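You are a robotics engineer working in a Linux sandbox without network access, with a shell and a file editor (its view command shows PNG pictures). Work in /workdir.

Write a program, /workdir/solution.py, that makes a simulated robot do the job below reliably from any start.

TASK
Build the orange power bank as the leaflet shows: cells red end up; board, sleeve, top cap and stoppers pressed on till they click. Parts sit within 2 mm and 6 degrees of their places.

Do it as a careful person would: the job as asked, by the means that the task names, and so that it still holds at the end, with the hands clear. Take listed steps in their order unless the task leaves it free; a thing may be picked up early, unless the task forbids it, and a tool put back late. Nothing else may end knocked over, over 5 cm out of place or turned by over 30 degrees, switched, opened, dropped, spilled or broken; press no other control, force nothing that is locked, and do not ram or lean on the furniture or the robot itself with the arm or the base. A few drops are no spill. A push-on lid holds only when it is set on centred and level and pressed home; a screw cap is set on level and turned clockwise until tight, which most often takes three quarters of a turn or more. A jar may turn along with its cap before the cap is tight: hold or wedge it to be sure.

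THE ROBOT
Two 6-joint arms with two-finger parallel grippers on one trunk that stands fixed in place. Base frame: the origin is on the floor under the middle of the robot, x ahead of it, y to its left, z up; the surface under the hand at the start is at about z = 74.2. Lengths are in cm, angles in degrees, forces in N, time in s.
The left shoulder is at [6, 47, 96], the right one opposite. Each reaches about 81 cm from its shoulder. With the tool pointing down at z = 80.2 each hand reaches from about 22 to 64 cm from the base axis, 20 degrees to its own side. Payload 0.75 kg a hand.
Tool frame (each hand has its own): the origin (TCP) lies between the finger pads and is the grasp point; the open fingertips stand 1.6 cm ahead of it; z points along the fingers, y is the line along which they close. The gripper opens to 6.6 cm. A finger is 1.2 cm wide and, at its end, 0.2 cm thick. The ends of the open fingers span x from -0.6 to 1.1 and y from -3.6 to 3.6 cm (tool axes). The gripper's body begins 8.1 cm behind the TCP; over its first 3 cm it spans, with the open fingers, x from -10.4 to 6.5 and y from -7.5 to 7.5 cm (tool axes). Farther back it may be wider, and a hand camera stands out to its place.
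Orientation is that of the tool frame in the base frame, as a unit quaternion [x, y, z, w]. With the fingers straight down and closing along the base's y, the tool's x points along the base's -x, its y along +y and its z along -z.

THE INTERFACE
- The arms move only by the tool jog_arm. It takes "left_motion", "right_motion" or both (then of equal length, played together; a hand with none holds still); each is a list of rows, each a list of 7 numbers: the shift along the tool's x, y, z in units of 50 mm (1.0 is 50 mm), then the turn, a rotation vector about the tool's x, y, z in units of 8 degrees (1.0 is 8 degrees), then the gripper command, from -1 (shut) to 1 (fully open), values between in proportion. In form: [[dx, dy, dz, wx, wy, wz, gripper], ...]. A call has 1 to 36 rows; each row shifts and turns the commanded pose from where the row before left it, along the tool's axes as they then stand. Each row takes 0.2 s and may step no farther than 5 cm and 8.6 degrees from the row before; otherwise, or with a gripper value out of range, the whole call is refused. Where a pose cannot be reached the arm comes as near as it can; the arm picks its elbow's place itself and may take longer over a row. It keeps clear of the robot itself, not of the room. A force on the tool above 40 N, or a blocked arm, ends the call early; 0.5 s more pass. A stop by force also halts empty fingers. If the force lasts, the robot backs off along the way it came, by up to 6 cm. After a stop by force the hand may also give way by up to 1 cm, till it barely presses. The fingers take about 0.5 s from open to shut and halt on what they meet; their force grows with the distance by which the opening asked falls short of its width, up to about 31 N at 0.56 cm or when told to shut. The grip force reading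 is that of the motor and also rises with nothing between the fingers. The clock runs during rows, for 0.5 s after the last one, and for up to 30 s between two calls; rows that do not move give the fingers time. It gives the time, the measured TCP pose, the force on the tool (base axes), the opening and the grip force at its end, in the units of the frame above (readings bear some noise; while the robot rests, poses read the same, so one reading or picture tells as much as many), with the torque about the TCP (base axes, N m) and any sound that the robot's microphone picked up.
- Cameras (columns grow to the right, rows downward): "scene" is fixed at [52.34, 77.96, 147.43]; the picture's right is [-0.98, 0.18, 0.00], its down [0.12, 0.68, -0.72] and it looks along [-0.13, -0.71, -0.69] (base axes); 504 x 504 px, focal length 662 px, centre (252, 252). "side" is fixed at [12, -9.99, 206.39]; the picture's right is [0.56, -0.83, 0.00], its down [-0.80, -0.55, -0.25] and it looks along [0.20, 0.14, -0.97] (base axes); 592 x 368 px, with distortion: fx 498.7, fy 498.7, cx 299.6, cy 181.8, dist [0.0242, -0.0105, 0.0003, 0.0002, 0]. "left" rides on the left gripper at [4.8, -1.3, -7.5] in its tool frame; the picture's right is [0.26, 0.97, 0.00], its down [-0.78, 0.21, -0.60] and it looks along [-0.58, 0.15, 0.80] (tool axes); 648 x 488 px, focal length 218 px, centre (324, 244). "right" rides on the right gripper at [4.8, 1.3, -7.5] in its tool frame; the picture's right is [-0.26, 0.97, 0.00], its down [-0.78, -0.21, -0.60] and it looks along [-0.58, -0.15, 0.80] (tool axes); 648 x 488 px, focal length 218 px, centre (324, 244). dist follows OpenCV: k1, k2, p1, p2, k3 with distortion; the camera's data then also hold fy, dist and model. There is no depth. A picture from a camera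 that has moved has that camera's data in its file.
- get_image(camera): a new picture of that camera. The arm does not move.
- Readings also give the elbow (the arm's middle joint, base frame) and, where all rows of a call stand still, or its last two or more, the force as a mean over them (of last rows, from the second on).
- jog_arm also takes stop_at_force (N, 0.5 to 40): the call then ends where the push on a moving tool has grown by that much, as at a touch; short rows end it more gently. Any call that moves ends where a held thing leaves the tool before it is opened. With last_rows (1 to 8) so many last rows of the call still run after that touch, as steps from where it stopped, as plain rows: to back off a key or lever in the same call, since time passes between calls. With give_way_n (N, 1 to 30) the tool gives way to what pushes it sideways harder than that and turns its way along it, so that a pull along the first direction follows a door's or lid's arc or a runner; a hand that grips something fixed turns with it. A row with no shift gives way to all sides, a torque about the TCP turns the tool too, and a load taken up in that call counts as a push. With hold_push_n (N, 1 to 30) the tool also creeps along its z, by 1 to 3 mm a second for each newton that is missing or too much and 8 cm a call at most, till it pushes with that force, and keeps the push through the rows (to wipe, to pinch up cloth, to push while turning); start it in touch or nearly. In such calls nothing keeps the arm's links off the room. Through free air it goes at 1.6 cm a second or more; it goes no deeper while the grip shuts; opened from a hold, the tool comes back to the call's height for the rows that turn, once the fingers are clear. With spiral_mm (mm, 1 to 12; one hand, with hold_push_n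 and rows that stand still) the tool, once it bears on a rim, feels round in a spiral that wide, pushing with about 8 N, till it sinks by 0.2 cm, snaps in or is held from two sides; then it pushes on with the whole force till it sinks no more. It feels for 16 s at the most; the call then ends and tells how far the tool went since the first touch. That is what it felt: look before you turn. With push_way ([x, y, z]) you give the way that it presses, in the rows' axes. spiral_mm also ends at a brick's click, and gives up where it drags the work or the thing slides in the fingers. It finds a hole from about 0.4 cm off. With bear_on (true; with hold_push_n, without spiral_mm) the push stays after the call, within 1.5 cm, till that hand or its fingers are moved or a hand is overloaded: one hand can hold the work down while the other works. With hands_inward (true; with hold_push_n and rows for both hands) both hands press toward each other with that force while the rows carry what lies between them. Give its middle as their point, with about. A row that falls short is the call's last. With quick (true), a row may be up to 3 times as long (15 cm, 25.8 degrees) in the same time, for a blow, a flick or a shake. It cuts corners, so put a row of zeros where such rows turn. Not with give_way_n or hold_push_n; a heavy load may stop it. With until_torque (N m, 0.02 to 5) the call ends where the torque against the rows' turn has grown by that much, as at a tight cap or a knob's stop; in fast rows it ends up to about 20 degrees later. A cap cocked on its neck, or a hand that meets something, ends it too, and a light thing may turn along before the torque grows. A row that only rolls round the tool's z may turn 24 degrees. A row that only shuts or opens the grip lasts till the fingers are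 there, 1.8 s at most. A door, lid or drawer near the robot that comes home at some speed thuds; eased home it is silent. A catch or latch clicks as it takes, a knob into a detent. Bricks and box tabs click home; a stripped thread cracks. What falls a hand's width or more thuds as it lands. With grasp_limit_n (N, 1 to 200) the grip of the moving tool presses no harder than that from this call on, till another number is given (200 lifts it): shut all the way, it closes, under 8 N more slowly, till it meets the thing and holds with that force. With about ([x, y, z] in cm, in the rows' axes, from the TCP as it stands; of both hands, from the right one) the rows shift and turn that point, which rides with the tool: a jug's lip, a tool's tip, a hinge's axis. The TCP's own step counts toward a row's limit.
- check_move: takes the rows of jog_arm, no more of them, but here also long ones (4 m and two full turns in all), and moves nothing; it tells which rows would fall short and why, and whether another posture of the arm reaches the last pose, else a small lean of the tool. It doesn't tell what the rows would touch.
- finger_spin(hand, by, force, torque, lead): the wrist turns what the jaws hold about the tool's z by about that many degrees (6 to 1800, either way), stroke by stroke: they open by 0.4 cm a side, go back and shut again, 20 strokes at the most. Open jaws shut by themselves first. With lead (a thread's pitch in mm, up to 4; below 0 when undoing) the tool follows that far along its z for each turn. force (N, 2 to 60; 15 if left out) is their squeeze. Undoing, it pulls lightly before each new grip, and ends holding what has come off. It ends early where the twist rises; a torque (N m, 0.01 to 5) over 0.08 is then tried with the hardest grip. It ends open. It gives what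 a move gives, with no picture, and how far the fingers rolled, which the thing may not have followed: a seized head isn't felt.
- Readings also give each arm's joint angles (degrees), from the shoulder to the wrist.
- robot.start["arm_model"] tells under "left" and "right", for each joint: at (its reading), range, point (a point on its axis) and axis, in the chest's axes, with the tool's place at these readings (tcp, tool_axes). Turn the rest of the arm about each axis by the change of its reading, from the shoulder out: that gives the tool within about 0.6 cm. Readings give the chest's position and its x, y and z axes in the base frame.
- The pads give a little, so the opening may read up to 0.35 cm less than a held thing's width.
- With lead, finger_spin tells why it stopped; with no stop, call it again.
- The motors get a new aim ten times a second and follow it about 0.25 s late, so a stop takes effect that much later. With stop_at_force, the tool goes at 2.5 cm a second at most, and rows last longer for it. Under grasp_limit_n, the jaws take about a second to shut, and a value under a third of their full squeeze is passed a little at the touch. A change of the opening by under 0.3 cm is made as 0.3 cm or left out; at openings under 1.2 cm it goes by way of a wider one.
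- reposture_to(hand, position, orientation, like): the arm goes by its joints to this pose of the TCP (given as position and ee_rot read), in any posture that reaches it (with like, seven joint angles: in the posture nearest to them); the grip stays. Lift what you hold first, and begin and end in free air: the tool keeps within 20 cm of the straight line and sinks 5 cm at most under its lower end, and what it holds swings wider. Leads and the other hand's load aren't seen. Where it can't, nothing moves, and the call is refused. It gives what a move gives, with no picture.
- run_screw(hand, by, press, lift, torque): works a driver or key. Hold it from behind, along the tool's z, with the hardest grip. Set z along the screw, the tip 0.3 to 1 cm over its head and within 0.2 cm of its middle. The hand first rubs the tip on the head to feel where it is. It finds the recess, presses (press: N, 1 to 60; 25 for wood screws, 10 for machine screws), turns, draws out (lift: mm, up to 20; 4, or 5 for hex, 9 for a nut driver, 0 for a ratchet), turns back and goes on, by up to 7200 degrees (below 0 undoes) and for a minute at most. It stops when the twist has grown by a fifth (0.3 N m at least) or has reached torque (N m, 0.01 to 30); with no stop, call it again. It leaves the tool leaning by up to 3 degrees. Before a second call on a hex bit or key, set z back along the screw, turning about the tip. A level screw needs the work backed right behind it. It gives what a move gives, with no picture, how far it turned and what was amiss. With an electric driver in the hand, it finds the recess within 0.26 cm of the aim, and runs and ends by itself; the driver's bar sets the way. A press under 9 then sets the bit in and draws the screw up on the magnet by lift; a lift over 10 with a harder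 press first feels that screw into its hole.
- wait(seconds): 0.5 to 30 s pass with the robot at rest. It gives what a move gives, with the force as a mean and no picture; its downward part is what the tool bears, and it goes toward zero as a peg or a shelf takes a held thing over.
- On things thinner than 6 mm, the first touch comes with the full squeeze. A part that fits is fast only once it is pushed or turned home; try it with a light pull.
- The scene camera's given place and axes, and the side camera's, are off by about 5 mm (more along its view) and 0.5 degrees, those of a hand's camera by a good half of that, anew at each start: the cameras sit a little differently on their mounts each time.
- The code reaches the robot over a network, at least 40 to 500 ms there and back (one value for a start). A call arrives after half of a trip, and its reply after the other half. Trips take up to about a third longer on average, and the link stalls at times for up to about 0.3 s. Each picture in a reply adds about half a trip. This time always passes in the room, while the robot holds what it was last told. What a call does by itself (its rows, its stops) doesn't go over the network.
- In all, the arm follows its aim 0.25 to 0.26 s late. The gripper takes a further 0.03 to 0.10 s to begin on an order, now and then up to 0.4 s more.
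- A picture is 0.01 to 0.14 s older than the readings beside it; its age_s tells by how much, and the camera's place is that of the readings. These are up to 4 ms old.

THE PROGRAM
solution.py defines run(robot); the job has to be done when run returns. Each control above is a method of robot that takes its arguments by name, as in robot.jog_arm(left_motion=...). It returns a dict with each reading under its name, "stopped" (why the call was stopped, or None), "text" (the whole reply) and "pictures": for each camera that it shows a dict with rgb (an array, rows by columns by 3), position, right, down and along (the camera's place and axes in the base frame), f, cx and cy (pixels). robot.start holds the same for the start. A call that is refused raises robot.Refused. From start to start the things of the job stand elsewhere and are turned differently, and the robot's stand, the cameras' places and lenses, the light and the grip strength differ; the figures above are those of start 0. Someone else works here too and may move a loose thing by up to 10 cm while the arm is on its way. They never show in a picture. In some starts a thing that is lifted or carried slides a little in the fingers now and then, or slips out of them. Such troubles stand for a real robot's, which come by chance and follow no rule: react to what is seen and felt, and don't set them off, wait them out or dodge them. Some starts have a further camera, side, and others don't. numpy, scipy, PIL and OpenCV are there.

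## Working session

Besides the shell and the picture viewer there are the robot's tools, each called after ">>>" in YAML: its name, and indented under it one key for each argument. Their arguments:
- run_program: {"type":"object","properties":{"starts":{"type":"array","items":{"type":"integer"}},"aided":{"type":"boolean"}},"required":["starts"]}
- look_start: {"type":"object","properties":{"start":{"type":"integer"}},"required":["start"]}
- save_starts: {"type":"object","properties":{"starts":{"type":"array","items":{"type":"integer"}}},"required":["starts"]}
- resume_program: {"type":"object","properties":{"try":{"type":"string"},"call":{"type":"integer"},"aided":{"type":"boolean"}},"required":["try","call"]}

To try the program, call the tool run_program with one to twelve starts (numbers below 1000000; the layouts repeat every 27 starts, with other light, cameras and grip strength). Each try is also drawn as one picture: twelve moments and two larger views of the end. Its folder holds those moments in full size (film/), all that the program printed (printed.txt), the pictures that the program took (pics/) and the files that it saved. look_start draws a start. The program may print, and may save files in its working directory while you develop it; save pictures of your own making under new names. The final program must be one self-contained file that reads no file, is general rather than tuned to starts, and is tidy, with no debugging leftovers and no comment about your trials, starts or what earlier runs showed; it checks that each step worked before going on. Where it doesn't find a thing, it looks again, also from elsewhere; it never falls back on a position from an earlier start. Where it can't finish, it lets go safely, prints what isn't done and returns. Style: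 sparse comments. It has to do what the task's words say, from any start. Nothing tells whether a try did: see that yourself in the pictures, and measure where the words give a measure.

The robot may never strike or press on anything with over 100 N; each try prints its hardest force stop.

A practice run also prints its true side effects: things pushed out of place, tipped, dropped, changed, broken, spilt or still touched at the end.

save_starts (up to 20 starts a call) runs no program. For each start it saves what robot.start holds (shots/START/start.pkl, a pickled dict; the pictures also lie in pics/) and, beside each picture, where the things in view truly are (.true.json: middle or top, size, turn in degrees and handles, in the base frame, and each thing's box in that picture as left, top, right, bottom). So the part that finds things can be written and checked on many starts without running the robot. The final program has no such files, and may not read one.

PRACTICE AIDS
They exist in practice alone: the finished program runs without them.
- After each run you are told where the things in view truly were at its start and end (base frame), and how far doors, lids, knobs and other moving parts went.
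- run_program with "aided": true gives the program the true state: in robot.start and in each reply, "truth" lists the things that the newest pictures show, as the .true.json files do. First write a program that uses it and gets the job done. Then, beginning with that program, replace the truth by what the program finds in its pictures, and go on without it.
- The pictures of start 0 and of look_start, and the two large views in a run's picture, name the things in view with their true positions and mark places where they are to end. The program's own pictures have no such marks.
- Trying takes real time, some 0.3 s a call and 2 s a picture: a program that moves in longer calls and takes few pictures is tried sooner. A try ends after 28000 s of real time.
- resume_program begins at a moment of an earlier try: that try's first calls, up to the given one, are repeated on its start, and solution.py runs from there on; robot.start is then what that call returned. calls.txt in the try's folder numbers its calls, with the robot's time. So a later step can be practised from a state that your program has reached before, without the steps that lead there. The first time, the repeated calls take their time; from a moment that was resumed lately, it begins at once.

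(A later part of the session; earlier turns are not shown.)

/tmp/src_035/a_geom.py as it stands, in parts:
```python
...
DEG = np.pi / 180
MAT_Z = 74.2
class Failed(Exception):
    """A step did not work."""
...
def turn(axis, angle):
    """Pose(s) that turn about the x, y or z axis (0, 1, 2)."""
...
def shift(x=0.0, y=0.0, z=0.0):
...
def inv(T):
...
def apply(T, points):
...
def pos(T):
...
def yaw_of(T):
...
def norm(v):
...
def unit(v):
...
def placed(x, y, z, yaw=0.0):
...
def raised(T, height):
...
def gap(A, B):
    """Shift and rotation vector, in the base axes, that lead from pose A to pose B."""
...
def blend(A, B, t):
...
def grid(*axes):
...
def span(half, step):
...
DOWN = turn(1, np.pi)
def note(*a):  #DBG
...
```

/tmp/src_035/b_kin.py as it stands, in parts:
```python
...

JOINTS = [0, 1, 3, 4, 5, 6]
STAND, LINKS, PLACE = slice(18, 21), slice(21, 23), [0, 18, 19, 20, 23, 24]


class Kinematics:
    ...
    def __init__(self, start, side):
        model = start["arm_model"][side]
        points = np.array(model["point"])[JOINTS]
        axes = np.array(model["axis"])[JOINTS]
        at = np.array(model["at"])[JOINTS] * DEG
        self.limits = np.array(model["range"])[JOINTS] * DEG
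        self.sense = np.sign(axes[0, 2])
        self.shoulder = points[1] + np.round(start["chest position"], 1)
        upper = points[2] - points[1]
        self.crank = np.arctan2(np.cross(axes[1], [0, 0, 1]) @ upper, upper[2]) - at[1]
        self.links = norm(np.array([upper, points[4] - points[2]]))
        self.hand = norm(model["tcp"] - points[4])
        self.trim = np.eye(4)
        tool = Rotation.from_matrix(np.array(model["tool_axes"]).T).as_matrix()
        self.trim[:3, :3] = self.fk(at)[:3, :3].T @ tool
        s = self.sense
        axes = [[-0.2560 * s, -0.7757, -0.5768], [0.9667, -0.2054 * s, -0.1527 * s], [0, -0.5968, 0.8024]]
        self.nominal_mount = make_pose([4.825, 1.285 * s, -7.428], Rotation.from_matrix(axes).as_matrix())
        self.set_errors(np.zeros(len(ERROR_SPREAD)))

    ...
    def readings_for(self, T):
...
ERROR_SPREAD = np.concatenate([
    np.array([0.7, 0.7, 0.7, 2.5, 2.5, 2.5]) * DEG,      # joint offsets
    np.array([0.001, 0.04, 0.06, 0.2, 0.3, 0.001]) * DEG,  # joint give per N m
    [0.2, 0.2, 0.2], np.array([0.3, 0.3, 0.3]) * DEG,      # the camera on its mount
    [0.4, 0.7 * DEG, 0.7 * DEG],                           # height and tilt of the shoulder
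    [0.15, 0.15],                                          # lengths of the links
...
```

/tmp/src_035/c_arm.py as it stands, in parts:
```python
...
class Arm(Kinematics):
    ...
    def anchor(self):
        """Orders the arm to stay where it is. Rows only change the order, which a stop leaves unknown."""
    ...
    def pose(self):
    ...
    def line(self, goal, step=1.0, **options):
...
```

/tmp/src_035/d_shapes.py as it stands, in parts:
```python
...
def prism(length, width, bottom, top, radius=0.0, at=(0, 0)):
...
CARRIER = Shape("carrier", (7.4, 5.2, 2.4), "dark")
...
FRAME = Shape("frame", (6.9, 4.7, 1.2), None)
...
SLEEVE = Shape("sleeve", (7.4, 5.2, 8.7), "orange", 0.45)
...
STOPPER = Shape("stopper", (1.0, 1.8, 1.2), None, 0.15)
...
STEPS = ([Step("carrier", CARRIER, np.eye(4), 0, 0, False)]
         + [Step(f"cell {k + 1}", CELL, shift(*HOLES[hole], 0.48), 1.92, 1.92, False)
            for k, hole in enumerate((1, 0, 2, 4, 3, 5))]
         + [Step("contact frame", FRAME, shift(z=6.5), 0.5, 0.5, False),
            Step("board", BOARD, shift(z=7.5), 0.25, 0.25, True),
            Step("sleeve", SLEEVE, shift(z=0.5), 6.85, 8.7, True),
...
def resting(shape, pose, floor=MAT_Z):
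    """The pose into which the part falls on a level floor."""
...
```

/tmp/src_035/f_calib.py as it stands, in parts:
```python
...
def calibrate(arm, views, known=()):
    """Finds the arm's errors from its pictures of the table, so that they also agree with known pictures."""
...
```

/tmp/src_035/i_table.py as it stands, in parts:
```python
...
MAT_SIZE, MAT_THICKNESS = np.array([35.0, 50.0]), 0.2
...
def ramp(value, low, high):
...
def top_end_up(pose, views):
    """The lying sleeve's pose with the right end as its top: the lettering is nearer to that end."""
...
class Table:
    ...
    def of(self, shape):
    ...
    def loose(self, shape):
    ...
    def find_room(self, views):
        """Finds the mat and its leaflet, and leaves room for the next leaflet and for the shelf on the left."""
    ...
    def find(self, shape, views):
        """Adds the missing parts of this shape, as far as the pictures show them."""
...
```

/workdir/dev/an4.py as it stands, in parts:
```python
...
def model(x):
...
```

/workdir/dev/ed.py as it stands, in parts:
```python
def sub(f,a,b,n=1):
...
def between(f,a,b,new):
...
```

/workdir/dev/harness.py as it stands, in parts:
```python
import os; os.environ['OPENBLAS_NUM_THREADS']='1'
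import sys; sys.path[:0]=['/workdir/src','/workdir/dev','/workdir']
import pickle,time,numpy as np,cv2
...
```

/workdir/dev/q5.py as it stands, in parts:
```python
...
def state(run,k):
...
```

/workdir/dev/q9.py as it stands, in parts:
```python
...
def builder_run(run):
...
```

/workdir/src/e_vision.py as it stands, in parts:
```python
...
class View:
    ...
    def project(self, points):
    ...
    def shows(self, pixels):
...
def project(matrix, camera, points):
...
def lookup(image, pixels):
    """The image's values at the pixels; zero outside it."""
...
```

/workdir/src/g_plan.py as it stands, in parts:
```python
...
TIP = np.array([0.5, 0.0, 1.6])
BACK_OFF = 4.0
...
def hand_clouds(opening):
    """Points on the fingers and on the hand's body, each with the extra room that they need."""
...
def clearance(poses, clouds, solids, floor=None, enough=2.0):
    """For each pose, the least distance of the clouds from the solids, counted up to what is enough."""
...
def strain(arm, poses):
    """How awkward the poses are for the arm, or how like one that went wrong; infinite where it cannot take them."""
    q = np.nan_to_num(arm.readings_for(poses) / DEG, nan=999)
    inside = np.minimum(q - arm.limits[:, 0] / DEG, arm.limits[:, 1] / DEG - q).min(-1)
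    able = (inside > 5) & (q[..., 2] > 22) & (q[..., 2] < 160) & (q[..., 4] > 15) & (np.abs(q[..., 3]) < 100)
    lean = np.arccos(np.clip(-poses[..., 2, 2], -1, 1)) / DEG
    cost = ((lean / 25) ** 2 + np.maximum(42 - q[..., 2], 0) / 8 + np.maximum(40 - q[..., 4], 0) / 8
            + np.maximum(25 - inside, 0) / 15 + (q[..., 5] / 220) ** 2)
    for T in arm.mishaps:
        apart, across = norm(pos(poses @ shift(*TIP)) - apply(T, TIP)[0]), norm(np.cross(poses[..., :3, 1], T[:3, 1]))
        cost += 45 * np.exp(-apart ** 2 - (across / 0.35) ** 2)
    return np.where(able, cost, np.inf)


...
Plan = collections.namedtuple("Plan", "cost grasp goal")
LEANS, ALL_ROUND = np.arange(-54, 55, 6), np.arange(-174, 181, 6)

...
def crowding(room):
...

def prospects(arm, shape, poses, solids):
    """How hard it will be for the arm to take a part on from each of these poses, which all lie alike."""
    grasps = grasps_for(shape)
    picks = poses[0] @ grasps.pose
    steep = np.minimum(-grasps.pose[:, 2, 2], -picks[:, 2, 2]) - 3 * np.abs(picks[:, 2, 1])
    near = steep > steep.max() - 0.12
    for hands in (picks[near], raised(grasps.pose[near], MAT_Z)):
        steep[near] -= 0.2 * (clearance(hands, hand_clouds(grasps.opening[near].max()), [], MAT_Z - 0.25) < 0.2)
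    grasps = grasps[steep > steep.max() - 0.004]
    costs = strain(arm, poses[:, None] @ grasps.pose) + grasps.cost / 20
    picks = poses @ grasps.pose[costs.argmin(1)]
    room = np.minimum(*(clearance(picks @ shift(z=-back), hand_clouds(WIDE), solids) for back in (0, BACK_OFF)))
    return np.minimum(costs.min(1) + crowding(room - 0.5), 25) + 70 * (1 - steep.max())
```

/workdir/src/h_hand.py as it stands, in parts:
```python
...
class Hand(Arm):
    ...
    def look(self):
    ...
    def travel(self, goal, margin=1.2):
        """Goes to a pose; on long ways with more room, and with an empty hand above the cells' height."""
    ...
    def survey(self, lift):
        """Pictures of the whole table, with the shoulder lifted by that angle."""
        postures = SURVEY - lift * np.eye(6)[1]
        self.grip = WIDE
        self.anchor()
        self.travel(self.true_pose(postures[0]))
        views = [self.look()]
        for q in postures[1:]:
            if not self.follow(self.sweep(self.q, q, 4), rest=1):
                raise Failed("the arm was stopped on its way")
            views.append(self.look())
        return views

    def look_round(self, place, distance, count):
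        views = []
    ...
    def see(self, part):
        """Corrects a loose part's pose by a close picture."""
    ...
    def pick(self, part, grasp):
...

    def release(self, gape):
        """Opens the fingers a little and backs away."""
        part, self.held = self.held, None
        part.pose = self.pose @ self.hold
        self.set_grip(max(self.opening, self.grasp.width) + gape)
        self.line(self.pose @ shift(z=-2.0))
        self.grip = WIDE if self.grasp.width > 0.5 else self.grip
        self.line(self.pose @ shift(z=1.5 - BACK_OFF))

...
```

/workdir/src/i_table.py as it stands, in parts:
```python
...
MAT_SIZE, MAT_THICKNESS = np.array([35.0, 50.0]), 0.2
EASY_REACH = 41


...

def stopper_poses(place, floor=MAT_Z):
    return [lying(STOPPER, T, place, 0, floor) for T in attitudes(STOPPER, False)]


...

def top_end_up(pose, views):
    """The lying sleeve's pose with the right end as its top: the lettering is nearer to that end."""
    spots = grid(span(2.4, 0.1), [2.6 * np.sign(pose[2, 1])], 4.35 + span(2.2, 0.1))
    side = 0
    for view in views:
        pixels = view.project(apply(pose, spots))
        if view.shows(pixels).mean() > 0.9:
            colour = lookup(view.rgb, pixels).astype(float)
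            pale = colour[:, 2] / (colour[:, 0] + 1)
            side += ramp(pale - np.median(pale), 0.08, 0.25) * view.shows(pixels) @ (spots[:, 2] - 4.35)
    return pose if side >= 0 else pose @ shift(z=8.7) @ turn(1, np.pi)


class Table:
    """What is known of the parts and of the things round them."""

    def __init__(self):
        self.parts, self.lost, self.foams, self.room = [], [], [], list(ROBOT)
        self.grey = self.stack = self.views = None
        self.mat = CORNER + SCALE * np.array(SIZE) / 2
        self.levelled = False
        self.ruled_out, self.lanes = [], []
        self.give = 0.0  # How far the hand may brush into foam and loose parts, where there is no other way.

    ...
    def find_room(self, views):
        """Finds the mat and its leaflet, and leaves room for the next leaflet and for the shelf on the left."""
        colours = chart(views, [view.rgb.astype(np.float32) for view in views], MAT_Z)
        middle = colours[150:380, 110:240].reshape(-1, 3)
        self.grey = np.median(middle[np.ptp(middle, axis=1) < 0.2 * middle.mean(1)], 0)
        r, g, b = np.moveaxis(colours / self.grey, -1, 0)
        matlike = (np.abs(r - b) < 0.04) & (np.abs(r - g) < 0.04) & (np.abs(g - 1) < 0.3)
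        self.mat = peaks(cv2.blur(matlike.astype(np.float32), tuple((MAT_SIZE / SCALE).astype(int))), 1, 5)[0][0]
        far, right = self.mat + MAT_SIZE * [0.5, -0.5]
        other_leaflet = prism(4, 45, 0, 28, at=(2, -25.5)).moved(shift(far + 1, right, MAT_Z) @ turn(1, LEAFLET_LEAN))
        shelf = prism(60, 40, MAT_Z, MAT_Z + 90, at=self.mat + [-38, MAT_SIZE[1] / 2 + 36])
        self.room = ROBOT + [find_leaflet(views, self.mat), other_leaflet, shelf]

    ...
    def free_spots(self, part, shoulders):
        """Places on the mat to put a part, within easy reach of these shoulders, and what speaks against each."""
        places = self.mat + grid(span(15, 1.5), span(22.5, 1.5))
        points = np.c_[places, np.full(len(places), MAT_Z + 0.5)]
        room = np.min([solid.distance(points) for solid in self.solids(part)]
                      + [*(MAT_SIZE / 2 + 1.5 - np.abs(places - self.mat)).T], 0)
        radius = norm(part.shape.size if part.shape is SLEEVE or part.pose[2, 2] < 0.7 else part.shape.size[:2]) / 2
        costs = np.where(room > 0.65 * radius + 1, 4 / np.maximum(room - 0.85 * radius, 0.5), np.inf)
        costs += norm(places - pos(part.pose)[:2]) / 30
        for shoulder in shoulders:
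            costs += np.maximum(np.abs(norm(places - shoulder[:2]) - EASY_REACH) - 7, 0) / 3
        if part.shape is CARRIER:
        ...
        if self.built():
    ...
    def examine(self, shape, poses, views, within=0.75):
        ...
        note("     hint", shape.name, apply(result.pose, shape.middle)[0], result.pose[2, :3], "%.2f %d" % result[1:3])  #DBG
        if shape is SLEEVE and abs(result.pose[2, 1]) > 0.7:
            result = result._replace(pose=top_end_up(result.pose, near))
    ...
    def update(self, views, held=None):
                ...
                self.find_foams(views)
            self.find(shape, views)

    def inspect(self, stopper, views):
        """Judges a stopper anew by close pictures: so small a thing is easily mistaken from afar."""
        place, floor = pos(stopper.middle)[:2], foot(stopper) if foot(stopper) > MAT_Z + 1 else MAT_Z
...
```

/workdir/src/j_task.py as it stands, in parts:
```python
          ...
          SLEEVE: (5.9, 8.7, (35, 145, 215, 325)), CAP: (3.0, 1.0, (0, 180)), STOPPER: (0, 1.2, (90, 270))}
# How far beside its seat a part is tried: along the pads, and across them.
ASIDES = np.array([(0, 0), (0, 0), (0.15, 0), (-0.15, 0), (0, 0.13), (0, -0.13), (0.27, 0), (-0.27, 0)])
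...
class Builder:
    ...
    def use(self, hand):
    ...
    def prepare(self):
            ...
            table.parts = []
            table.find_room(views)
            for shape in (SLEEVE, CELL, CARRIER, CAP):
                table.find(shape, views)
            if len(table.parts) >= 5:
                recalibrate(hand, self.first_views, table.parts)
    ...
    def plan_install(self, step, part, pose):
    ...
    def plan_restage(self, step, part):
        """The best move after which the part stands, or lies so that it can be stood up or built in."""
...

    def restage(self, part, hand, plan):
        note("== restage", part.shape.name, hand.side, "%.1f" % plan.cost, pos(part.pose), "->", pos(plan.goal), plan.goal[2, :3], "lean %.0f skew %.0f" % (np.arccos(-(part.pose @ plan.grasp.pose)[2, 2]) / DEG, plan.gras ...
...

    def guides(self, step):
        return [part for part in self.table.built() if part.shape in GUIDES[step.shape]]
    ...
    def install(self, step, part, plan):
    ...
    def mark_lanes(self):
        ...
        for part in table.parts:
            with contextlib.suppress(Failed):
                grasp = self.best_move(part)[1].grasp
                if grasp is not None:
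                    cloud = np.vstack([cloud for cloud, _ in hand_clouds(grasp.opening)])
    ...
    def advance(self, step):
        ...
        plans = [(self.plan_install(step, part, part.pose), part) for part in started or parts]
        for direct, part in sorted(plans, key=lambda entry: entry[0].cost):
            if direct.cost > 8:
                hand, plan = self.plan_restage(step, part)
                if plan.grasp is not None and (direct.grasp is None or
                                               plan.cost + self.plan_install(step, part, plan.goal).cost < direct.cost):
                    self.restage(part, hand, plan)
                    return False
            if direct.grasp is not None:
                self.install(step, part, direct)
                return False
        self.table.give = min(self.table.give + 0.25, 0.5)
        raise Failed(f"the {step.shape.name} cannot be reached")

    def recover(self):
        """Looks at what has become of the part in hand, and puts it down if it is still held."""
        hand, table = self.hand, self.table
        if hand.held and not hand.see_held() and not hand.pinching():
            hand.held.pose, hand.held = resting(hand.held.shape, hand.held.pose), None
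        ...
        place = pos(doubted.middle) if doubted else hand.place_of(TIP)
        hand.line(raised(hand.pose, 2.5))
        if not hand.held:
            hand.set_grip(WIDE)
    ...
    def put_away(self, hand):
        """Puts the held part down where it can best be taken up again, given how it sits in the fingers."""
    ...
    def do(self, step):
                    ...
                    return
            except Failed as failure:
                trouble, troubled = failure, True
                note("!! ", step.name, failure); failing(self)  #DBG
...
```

View /workdir/v/out.png

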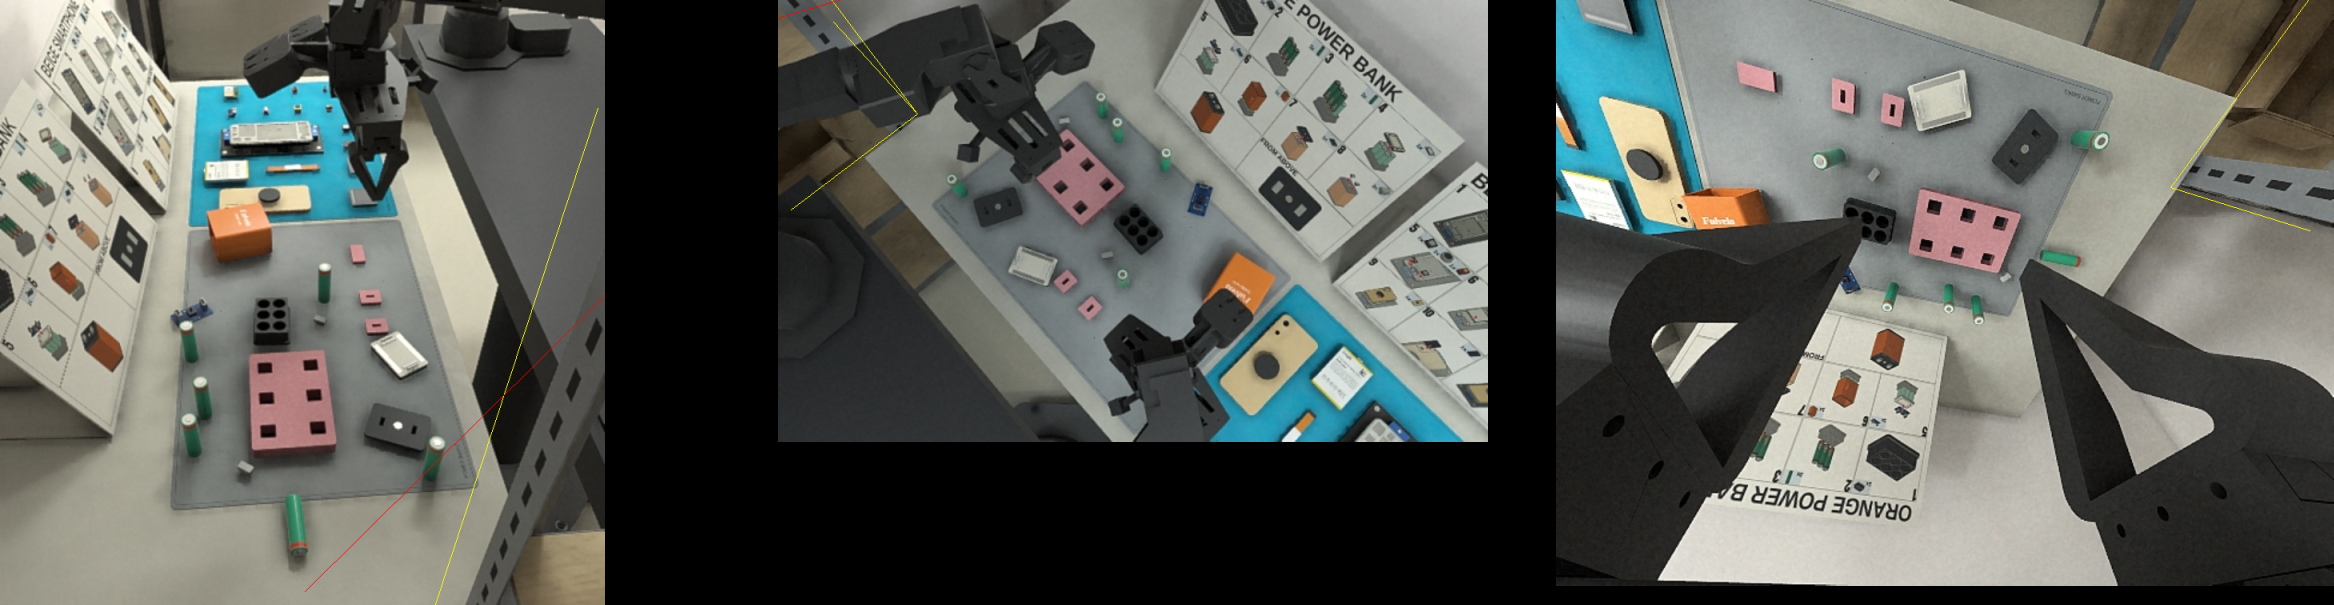

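```bash
cd /workdir; W=130 ./lg 036_start163 "!!  stopper 2" 60 | grep -vE "hint|push " | head -40; python dev/vw.py 036_start163 out 3 1.0 $(grep -A1 "== restage stopper" runs/036_start163/log.txt | grep -o "#[0-9]*" | tr -d '#') 2
```

```text
!!  stopper 2 the stopper cannot be reached
   at call 411
== restage stopper left 18.6 [37.12 33.2  74.2 ] -> [38.45 10.85 74.2 ] [0. 0. 1.] lean 6 skew 30
  see stopper #92 [0.03 0.01 0.  ] [0.1 0.  2.9] 0.72 54
  grip [ 0.26 -0.13  0.37] [-0.2   0.3  -1.09] 4.53 0.0
!!  stopper 2 the fingers missed the stopper
   at call 433
== restage stopper left 35.1 [37.13 33.18 74.22] -> [38.45 10.85 74.2 ] [0. 0. 1.] lean 12 skew 30
  see stopper #101 [-0.03  0.02  0.01] [ 0.1 -0.1  1. ] 0.87 41
  grip [0.21 0.   0.26] [-0.12  0.21  0.45] 1.83 33.2
  put (array([38.45, 10.85, 74.2 ]), array([0., 0., 1.]))
  see stopper #102 [-0.05 -0.12  0.  ] [-0.1 -0.  -1.9] 0.84 40
== stopper 2 2.3 [38.36 10.65 74.18] lean 0 1.0 0.0
  see stopper #107 [-0.02  0.05 -0.  ] [ 0.1 -0.1 -0.6] 0.85 54
  grip [-0.03  0.01 -0.04] [ 0.06  0.07 -0.22] 0.84 33.1
  held stopper #108 [ 0.05  0.   -0.03] [ 0.2 -4.3  0. ] 0.96 15
  stack stack #108 [ 0.01 -0.1   0.01] [-0.   0.1 -0.7] 0.82 97
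  above [ 0.07 -0.04  0.14]
  enter [0.05 0.04 0.1 ] [-3.1  3.4  5.8]
  lower [ 0.02 -0.09  0.09] [-0.3 -1.3  7.3]
  held stopper #109 [ 0.02  0.01 -0.02] [ 0.  -0.4  0.1] 0.97 15
  seen [0.11 0.03 0.07 0.35 0.09 0.18]
  stack stack #110 [-0.01  0.02  0.01] [-0.   0.1 -0.3] 0.82 112
  placed stopper #112 [0.07 0.05 0.2 ] [ 2.8 -0.5 -3.7] 0.77 170
   TEXT heard: snap
  pushed 0.24 [-2.2  2.1  2.2] True
  stack stack #113 [ 0.12 -0.09  0.02] [-0.   0.1 -0.7] 0.80 114
  placed stopper #113 [ 0.01 -0.02  0.  ] [ 0.  -0.  -2.3] 0.80 54
#### done 13 call 527 t 1178.4
```

View /workdir/v/out.png

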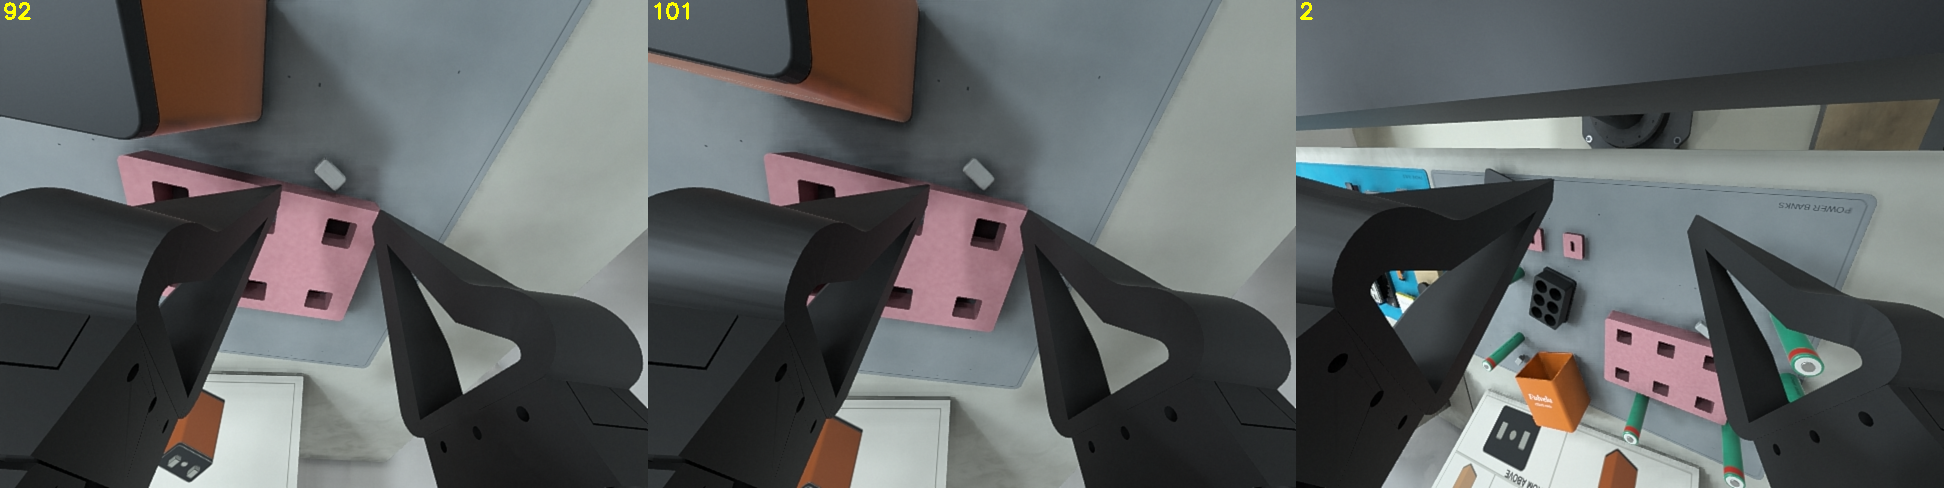

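```bash
cd /workdir; for f in runs/02[6-9]*/log.txt runs/03*/log.txt; do awk -v f=${f:5:12} '/== restage/{if($NF!=0){l=$3" "$4" "$5" lean "$(NF-2)" skew "$NF; n=0} else l=""} l&&/^  grip/{match($0,/\] [0-9.]+ [0-9.-]+ bias/); g=substr($0,RSTART+2,RLENGTH-7); getline a; getline b; getline c; print f,l,"|",g,"|",(b~/!!/?b:(c~/!!/?c:(a~/!!/?a:"ok"))); l=""}' $f; done | cut -c1-150; sed -n '/^def placed/,/^$/p;/^def lying/,/^$/p;/^def resting/,/^$/p;/^class Part/,/^def /p;/^def raised/,/^$/p;/^def blend/,/^$/p' src/a_geom.py src/d_shapes.py
```

```text
027_start7/l stopper left 45.8 lean 40 skew -10 | 1.64 33.2 | ok
028_start118 carrier left 22.4 lean 24 skew -10 | 4.64 33.1 | ok
028_start122 sleeve left 43.5 lean 26 skew 10 | 0.14 32.9 | ok
028_start123 sleeve right 79.1 lean 32 skew 30 | 0.12 32.8 | ok
030_start109 sleeve left 46.3 lean 32 skew 20 | 0.12 27.8 | ok
030_start109 stopper left 20.2 lean 8 skew 30 | 1.85 28.0 | ok
030_start122 cell left 44.9 lean 12 skew -20 | 1.7 32.8 | ok
030_start122 cell left 43.9 lean 6 skew 10 | 1.7 32.6 | ok
030_start129 sleeve left 46.5 lean 37 skew -10 | 0.11 32.7 | ok
031_start135 sleeve right 60.3 lean 45 skew 10 | 0.12 33.2 | ok
031_start136 sleeve left 47.7 lean 32 skew 20 | 3.21 0.1 | !!  sleeve the fingers missed the sleeve
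031_start139 sleeve left 44.7 lean 32 skew -10 | 0.12 31.3 | ok
031_start140 carrier left 31.0 lean 36 skew 20 | 4.66 32.0 | ok
031_start140 sleeve left 44.1 lean 32 skew -10 | 0.14 31.8 | ok
031_start140 cap left 18.4 lean 0 skew 20 | 5.34 31.6 | ok
031_start141 stopper left 18.1 lean 30 skew -20 | 1.8 31.9 | ok
031_start143 stopper left 15.8 lean 39 skew -10 | 1.62 32.6 | ok
031_start143 stopper left 28.2 lean 36 skew -30 | 0.0 24.1 | !!  stopper 2 the fingers missed the stopper
031_start143 stopper left 54.7 lean 30 skew -30 | 0.0 25.7 | !!  stopper 2 the fingers missed the stopper
031_start143 stopper left 26.4 lean 18 skew -30 | 0.0 24.9 | !!  stopper 2 the fingers missed the stopper
033_start144 frame left 11.2 lean 12 skew -10 | 4.68 29.2 | ok
035_start144 frame left 14.6 lean 12 skew -20 | 4.76 28.8 | ok
035_start150 cap left 15.0 lean 24 skew 10 | 5.22 33.0 | ok
036_start156 cell left 45.2 lean 30 skew 20 | 1.7 33.0 | ok
036_start157 frame right 41.1 lean 36 skew 30 | 0.0 23.5 | !!  contact frame the fingers missed the frame
036_start159 sleeve left 42.9 lean 32 skew -20 | 0.14 32.8 | ok
036_start163 stopper left 18.6 lean 6 skew 30 | 4.53 0.0 | !!  stopper 2 the fingers missed the stopper
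036_start163 stopper left 35.1 lean 12 skew 30 | 1.83 33.2 | ok
036_start166 sleeve left 45.8 lean 32 skew 20 | 0.12 33.1 | ok
036_start170 sleeve right 55.7 lean 32 skew -10 | 0.12 33.1 | ok
def placed(x, y, z, yaw=0.0):
    return shift(x, y, z) @ turn(2, yaw)

def raised(T, height):
    return shift(z=height) @ T

def blend(A, B, t):
    d = np.multiply.outer(t, gap(A, B))
    return make_pose(pos(A) + d[..., :3], twist(d)[..., :3, :3] @ A[:3, :3])

class Part:
    def __init__(self, shape, pose):
        self.shape, self.pose = shape, pose
        self.seat = self.lost_at = None
        self.checked = False
        self.moves, self.dead_ends = 0, []

    @property
    def middle(self):
        return self.pose @ shift(*self.shape.middle)

    @property
    def solids(self):
        return [solid.moved(self.pose) for solid in self.shape.solids]

    @property
    def hull(self):
        return Solid(self.middle, self.shape.size / 2)


def solids_of(parts, *but):
def resting(shape, pose, floor=MAT_Z):
    """The pose into which the part falls on a level floor."""
    R = pose[:3, :3]
    face = (np.abs(R[2]) / shape.size).argmax()
    up = R[:, face] * np.sign(R[2, face])
    if shape is CELL and face < 2:
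        up = unit(UP - R[:, 2] * R[2, 2])
    corner = -np.sign(R[2]) * shape.size / 2
    R = Rotation.from_rotvec(unit(np.cross(up, UP)) * np.arccos(min(up[2], 1))).as_matrix() @ R
    middle = apply(pose, shape.middle + corner)[0] - R @ corner
    return make_pose([*middle[:2], floor + shape.size[face] / 2], R) @ shift(*-shape.middle)

def lying(shape, lie, place, yaw, floor=MAT_Z):
    height = np.abs(lie[2, :3]) @ shape.size
    return placed(*place, floor + height / 2, yaw) @ lie @ shift(*-shape.middle)
```

```bash
cd /workdir; grep -n "limits" src/*.py | cut -c1-140; cat > /tmp/e3.py <<'E'
import sys; sys.path.insert(0,'/workdir/dev')
from ed import *
sub('b_kin.py','''self.limits = np.array(model["range"])[JOINTS] * DEG''','''self.limits = (np.array(model["range"])[JOINTS] + np.outer(LIMIT_MARGINS, [1, -1])) * DEG''')
sub('b_kin.py','''JOINTS = [0, 1, 3, 4, 5, 6]
''','''JOINTS = [0, 1, 3, 4, 5, 6]
LIMIT_MARGINS = [5, 2.5, 5, 5, 5, 5]
''')
sub('g_plan.py','able = (inside > 5)','able = (inside > 0)')
sub('g_plan.py','np.maximum(25 - inside, 0)','np.maximum(20 - inside, 0)')
sub('g_plan.py','''def prospects(arm''','''def plan_shove(arm, part, solids, drawback):
    """The best straight push of the shut fingers that slides a part to a better place: the hand's first pose, and the shift."""
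    lean, flip, aside, back = grid(span(48, 6) * DEG, (0, np.pi), span(0.3, 0.15), (1.2, 3.2)).T
    clouds, outline, best = hand_clouds(0), [(part.shape.surface, 0)], Plan(np.inf, None, None)
    needed = min(clearance(part.pose[None], outline, solids)[0], 0.6) - 0.2
    for yaw, length in grid(np.arange(0, 360, 10) * DEG, (4, 9)):
        frame = placed(*pos(part.middle)[:2], MAT_Z, yaw)
        body, move = apply(inv(frame) @ part.pose, part.shape.surface), length * frame[:3, 1]
        starts = (frame @ shift(aside * np.ptp(body[:, 0]), body[:, 1].min() - back, 0.2 + 0.55 * np.abs(np.sin(lean)))
                  @ turn(1, lean) @ turn(2, flip) @ DOWN @ shift(*-TIP))
        ends = shift(*np.outer(length + back - 0.6, frame[:3, 1]).T) @ starts
        costs = sum(strain(arm, poses @ shift(z=-off)) for poses in (starts, ends) for off in (0, BACK_OFF)) / 4
        costs += drawback(shift(*move) @ part.pose) + 20 * np.abs(aside) + back / 2
        if clearance(blend(part.pose, shift(*move) @ part.pose, np.linspace(0.1, 1, 10)), outline, solids).min() < needed:
            continue
        for k in np.argsort(costs)[:20]:
            if costs[k] >= best.cost:
                break
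            way = np.concatenate([starts[k] @ shift(z=[-BACK_OFF, -2]), blend(starts[k], ends[k], np.linspace(0, 1, 9))])
            if clearance(way[:3], clouds, part.solids).min() > 0.3 and clearance(way, clouds[1:], [], MAT_Z).min() > 0:
                cost = costs[k] + crowding(clearance(way, clouds, solids).min())
                if cost < best.cost:
                    best = Plan(cost, starts[k], ends[k])
    return best


def prospects(arm''')
sub('h_hand.py','''        return views

    def close_in''','''        return views or [self.look()]

    def close_in''')
sub('h_hand.py','''    def release(self, gape):''','''    def shove(self, part, start, end):
        """Slides a part along the mat with the shut fingers, which go from one pose to the other."""
        self.target, self.grip, self.snapped, before = part, 0, False, pos(part.middle)
        self.anchor()
        self.travel(start @ shift(z=-BACK_OFF))
        self.see(part)
        start, way = shift(*(pos(part.middle) - before) * [1, 1, 0]) @ start, pos(end) - pos(start)
        miss = self.close_in(start, TIP, start[:3, 2], 0.15)
        self.line(shift(*way) @ start, 0.7)
        note("  shoved", miss, gap(shift(*way) @ start, self.pose)[:3], self.force)  #DBG
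        part.pose, part.moves = shift(*way - unit(way)) @ part.pose, part.moves + 1
        self.line(shift(*-0.7 * unit(way)) @ self.pose @ shift(z=-BACK_OFF))

    def release(self, gape):''')
between('i_table.py','def top_end_up','class Table','''def top_end_up(pose, views):
    """The sleeve's pose with the right end as its top: the lettering on its broad faces is nearer to that end."""
    side = 5 * pose[2, 2]
    for view, face in itertools.product(views, (-1, 1)):
        spots = grid(span(2.4, 0.1), [2.6 * face], 4.35 + span(2.2, 0.1))
        pixels = view.project(apply(pose, spots))
        if face * unit(pos(inv(pose) @ view.pose) - spots.mean(0))[1] > 0.2 and view.shows(pixels).mean() > 0.9:
            colour = lookup(view.rgb, pixels).astype(float)
            pale = colour[:, 2] / (colour[:, 0] + 1)
            side += ramp(pale - np.median(pale), 0.08, 0.25) * view.shows(pixels) @ (spots[:, 2] - 4.35)
    note("     lettering %.0f" % side, pose[2, :3])  #DBG
    return pose if side >= 0 else pose @ shift(z=8.7) @ turn(1, np.pi)


''')
sub('i_table.py','if shape is SLEEVE and abs(result.pose[2, 1]) > 0.7:','if shape is SLEEVE:')
sub('i_table.py','self.ruled_out, self.lanes = [], []','self.ruled_out, self.lanes, self.uneven = [], [], []')
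sub('i_table.py','for solid in self.solids(part)]\n                      + [*(MAT','for solid in self.solids(part) + self.uneven]\n                      + [*(MAT')
sub('i_table.py','''            self.find(shape, views)

    def inspect''','''            self.find(shape, views)
        self.uneven += [part.hull for part in self.parts if part is not held and part not in built and is_propped(part)]

    def inspect''')
sub('i_table.py','''def stopper_poses''','''def is_propped(part):
    """Whether something lies under the part."""
    return pos(part.middle)[2] > apply(resting(part.shape, part.pose), part.shape.middle)[0, 2] + 0.2


def stopper_poses''')
sub('i_table.py','''        shelf = prism(60, 40, MAT_Z, MAT_Z + 90, at=self.mat + [-38, MAT_SIZE[1] / 2 + 36])
''','''        shelf = prism(60, 40, MAT_Z, MAT_Z + 90, at=self.mat + SHELF_POST + [-30, 20])
''')
sub('i_table.py','''EASY_REACH = 41
''','''SHELF_POST = np.array([-8.0, 41.0])  # From the middle of the mat.
EASY_REACH = 41
''')
sub('j_task.py','''            table.find_room(views)
''','''            table.find_room(views)
            post = table.mat + SHELF_POST - hand.shoulder[:2]
            hand.limits[0, 0] = np.arcsin(FOREARM_ROOM / norm(post)) - np.arctan2(post[1], post[0])
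''')
sub('j_task.py','''# How far beside its seat''','''FOREARM_ROOM = 5.5
# How far beside its seat''')
between('j_task.py','    def restage(self, part, hand, plan):','    def guides','''    def make_ready(self, hand):
        """Turns to a hand. The right one is calibrated at its first use, and plans for it must then be made anew."""
        self.use(hand)
        if hand is self.left or self.right_ready:
            return True
        calibrate(hand, hand.survey(6 * DEG), self.first_views)
        note("   right", hand.cal_info[:2], hand.errors / ERROR_SPREAD)  #DBG
        self.right_ready = True
        return False

    def restage(self, part, hand, plan):
        note("== restage", part.shape.name, hand.side, "%.1f" % plan.cost, pos(part.pose), "->", pos(plan.goal), plan.goal[2, :3], "lean %.0f skew %.0f" % (np.arccos(-(part.pose @ plan.grasp.pose)[2, 2]) / DEG, plan.grasp.skew / DEG))  #DBG
        if self.make_ready(hand):
            part.dead_ends.append(part.pose)
            hand.pick(part, plan.grasp)
            self.put_away(hand)

    def best_shove(self, part):
        """The hand and the plan to slide a part into reach, or away from what hems it in."""
        table, solids = self.table, self.table.solids(part)

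        def drawback(pose):
            place = apply(pose, part.shape.middle)[0, :2]
            far = min(norm(place - self.left.shoulder[:2]), norm(place - self.right.shoulder[:2]) + 3)
            room = clearance(pose[None], [(part.shape.surface, 0)], solids, enough=3.0)[0]
            return max(far - 55, 0) + 4 * (3 - room) + 3 * np.maximum(np.abs(place - table.mat) + 2 - MAT_SIZE / 2, 0).sum()

        return min(((hand, plan_shove(hand, part, solids, drawback)) for hand in (self.left, self.right)),
                   key=lambda entry: entry[1].cost + 2 * (entry[0] is self.right))

    def shove(self, part):
        """Tells whether there was a way to do so."""
        hand, plan = self.best_shove(part)
        if plan.grasp is None:
            return False
        note("== shove", part.shape.name, hand.side, "%.1f" % plan.cost, pos(part.middle), pos(plan.goal) - pos(plan.grasp), "lean %.0f" % (np.arccos(-plan.grasp[2, 2]) / DEG))  #DBG
        if self.make_ready(hand):
            hand.shove(part, plan.grasp, plan.goal)
            self.recover()
        return True

''')
between('j_task.py','''        for direct, part in sorted(plans''','''    def recover''','''        for direct, part in sorted(plans, key=lambda entry: entry[0].cost):
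            if direct.cost > 8:
                hand, plan = self.plan_restage(step, part)
                if plan.grasp is not None and (direct.grasp is None or
                                               plan.cost + self.plan_install(step, part, plan.goal).cost < direct.cost):
                    if abs(plan.grasp.skew) < 25 * DEG or part.moves > 3 or not self.shove(part):
                        self.restage(part, hand, plan)
                    return False
            if direct.grasp is not None:
                self.install(step, part, direct)
                return False
        if not started and any(part.moves < 8 and self.shove(part) for part in parts):
            return False
        self.table.give = min(self.table.give + 0.25, 0.5)
        raise Failed(f"the {step.shape.name} cannot be reached")

''')
sub('j_task.py','''        hand.line(raised(hand.pose, 2.5))
        if not hand.held:''','''        with contextlib.suppress(Failed):
            hand.line(raised(hand.pose, 2.5))
        if not hand.held:''')
sub('j_task.py','''    except Failed as failure:
        print(f"Stopped''','''    except (Failed, robot.Refused) as failure:
        print(f"Stopped''')
E
python /tmp/e3.py; cat dev/q13.py
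```

```text
src/b_kin.py:18:        self.limits = np.array(model["range"])[JOINTS] * DEG
src/g_plan.py:52:    inside = np.minimum(q - arm.limits[:, 0] / DEG, arm.limits[:, 1] / DEG - q).min(-1)
from q9 import *
j_task.note=lambda *a: print(*a,end=' ') if 'site' in a[0] else 0
for r in sys.argv[1:]:
    B=builder_run(r);tb=B.table
    far,right=tb.mat+MAT_SIZE*[.5,-.5];tb.room[-1]=prism(60, 40, MAT_Z, MAT_Z + 90, at=tb.mat + [-38, MAT_SIZE[1] / 2 + 36])
    play(B,r);print('    stack',pos(tb.stack))
```

```bash
cd /workdir; cat > /tmp/e4.py <<'E'
import sys; sys.path.insert(0,'/workdir/dev')
from ed import *
sub('g_plan.py','''LEANS, ALL_ROUND =''','''Shove = collections.namedtuple("Shove", "cost start end")
LEANS, ALL_ROUND =''')
sub('g_plan.py','''(part.shape.surface, 0)], Plan(np.inf, None, None)''','''(part.shape.surface, 0)], Shove(np.inf, None, None)''')
sub('g_plan.py','best = Plan(cost, starts[k], ends[k])','best = Shove(cost, starts[k], ends[k])')
sub('g_plan.py','''slides a part to a better place: the hand's first pose, and the shift."""''','''slides a part to a better place."""''')
sub('j_task.py','''        if plan.grasp is None:
            return False
        note("== shove"''','''        if plan.start is None:
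            return False
        note("== shove"''')
sub('j_task.py','pos(plan.goal) - pos(plan.grasp), "lean %.0f" % (np.arccos(-plan.grasp[2, 2]) / DEG))','pos(plan.end) - pos(plan.start), "lean %.0f" % (np.arccos(-plan.start[2, 2]) / DEG))')
sub('j_task.py','hand.shove(part, plan.grasp, plan.goal)','hand.shove(part, plan.start, plan.end)')
E
python /tmp/e4.py; cat dev/q9.py; for r in 156 157 169 163; do ls runs/036_start$r/view* | tail -1; done
```

```text
from pt2 import *
def builder_run(run):
    B=Builder(FakeRobot(start));tb=B.table
    e,tb.mat,tb.grey,room,foams,parts=pickle.load(open(f'/workdir/runs/{run}/table.pkl','rb'))
    tb.room=[Solid(*s) for s in room];tb.foams=[Solid(*s) for s in foams];tb.parts=[Part(SH[a],b) for a,b in parts];tb.levelled=True
    for p in tb.parts: p.checked=True
    return B
if __name__=='__main__':
  for g in (0,0.1,0.2):
    B=builder_run(sys.argv[1]);tb=B.table
    tb.foams=[s.shrunk(g) for s in tb.foams]
    print([(pos(s.pose).round(1),(2*s.half).round(2)) for s in tb.foams])
    print([round(min(s.distance(apply(p.pose,p.shape.surface)).min() for s in tb.foams),2) for p in tb.parts])
    play(B,str(g))
runs/036_start156/view168.pkl
runs/036_start157/view081.pkl
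runs/036_start169/view140.pkl
runs/036_start163/view113.pkl
```

```bash
cd /workdir/dev; cat > q23.py <<'E'
from q9 import *
import q5,time
def at(run,k):
    B=builder_run(run);H,tb=q5.state(run,k);B.table.parts=tb.parts
    c=tb.of(CARRIER)[0];B.table.stack=c.pose
    for p in tb.parts:
        if norm(pos(p.middle)[:2]-pos(c.pose)[:2])<3.3: p.seat=inv(c.pose)@p.pose
    return B
for run,k,sh in (('036_start156',160,STOPPER),('036_start157',73,FRAME),('036_start157',81,FRAME),('036_start169',135,STOPPER),('036_start163',92,STOPPER)):
    B=at(run,k);part=B.table.loose(sh)[0];step=[s for s in STEPS if s.shape is sh][-1]
    print(run,pos(part.middle),part.pose[2,:3],yaw_of(part.pose)/DEG)
    for _ in range(4):
        t=time.time();hand,plan=B.plan_restage(step,part)
        print('   restage',hand.side,'%.1f'%plan.cost,plan.grasp is not None and plan.grasp.skew/DEG,'direct %.1f'%B.plan_install(step,part,part.pose).cost,'%.1fs'%(time.time()-t))
        if plan.grasp is not None and abs(plan.grasp.skew)<25*DEG: break
        t=time.time();hand,plan=B.best_shove(part)
        if plan.start is None: print('   no shove');break
        way=pos(plan.end)-pos(plan.start)
        print('   shove',hand.side,'%.1f'%plan.cost,way,'from',apply(plan.start,TIP)[0]-pos(part.middle),'q',hand.readings_for(plan.start)/DEG,'%.1fs'%(time.time()-t))
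        part.pose=shift(*way-unit(way))@part.pose
E
python q23.py
```

```text
036_start156 [59.27 -1.25 74.69] [-0.99  0.13  0.  ] 169.42182454776668
   restage left inf False direct inf 0.7s
   shove left 25.6 [-2.96 -3.52  0.  ] from [1.18 1.86 0.08] q [40.54 65.96 46.87 -0.84 25.21  1.11] 1.2s
   restage right 74.1 10.0 direct inf 1.0s
036_start157 [60.52 -3.2  74.8 ] [ 0. -0.  1.] 160.6636686131327
   restage right 40.9 29.999999999999996 direct inf 0.1s
   shove right 28.6 [ 3.98 -2.3   0.  ] from [-4.69  1.72 -0.07] q [ 38.61  60.24  55.93  23.78  32.04 -38.11] 1.0s
   restage right 43.0 29.999999999999996 direct inf 0.1s
   no shove
036_start157 [62.35 -2.43 74.83] [-0. -0.  1.] 144.2494637085926
   restage left inf False direct inf 0.1s
   shove right 34.4 [ 3.52 -2.96  0.  ] from [-4.61  1.89 -0.1 ] q [ 40.21  64.17  47.8   10.57  32.92 -16.89] 1.0s
   restage left inf False direct inf 0.1s
   no shove
036_start169 [60.41  0.46 74.53] [-1.  0.  0.] 76.68692496516167
   restage left inf False direct inf 16.2s
   shove left 31.5 [-6.17 -7.35  0.  ] from [1.22 1.9  0.23] q [38.43 65.38 48.07  2.52 24.62 -3.49] 0.9s
   restage right 44.2 0.0 direct inf 2.2s
036_start163 [37.12 33.2  74.8 ] [ 0. -0.  1.] 149.2069446783134
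   restage left inf False direct inf 3.8s
   no shove
```

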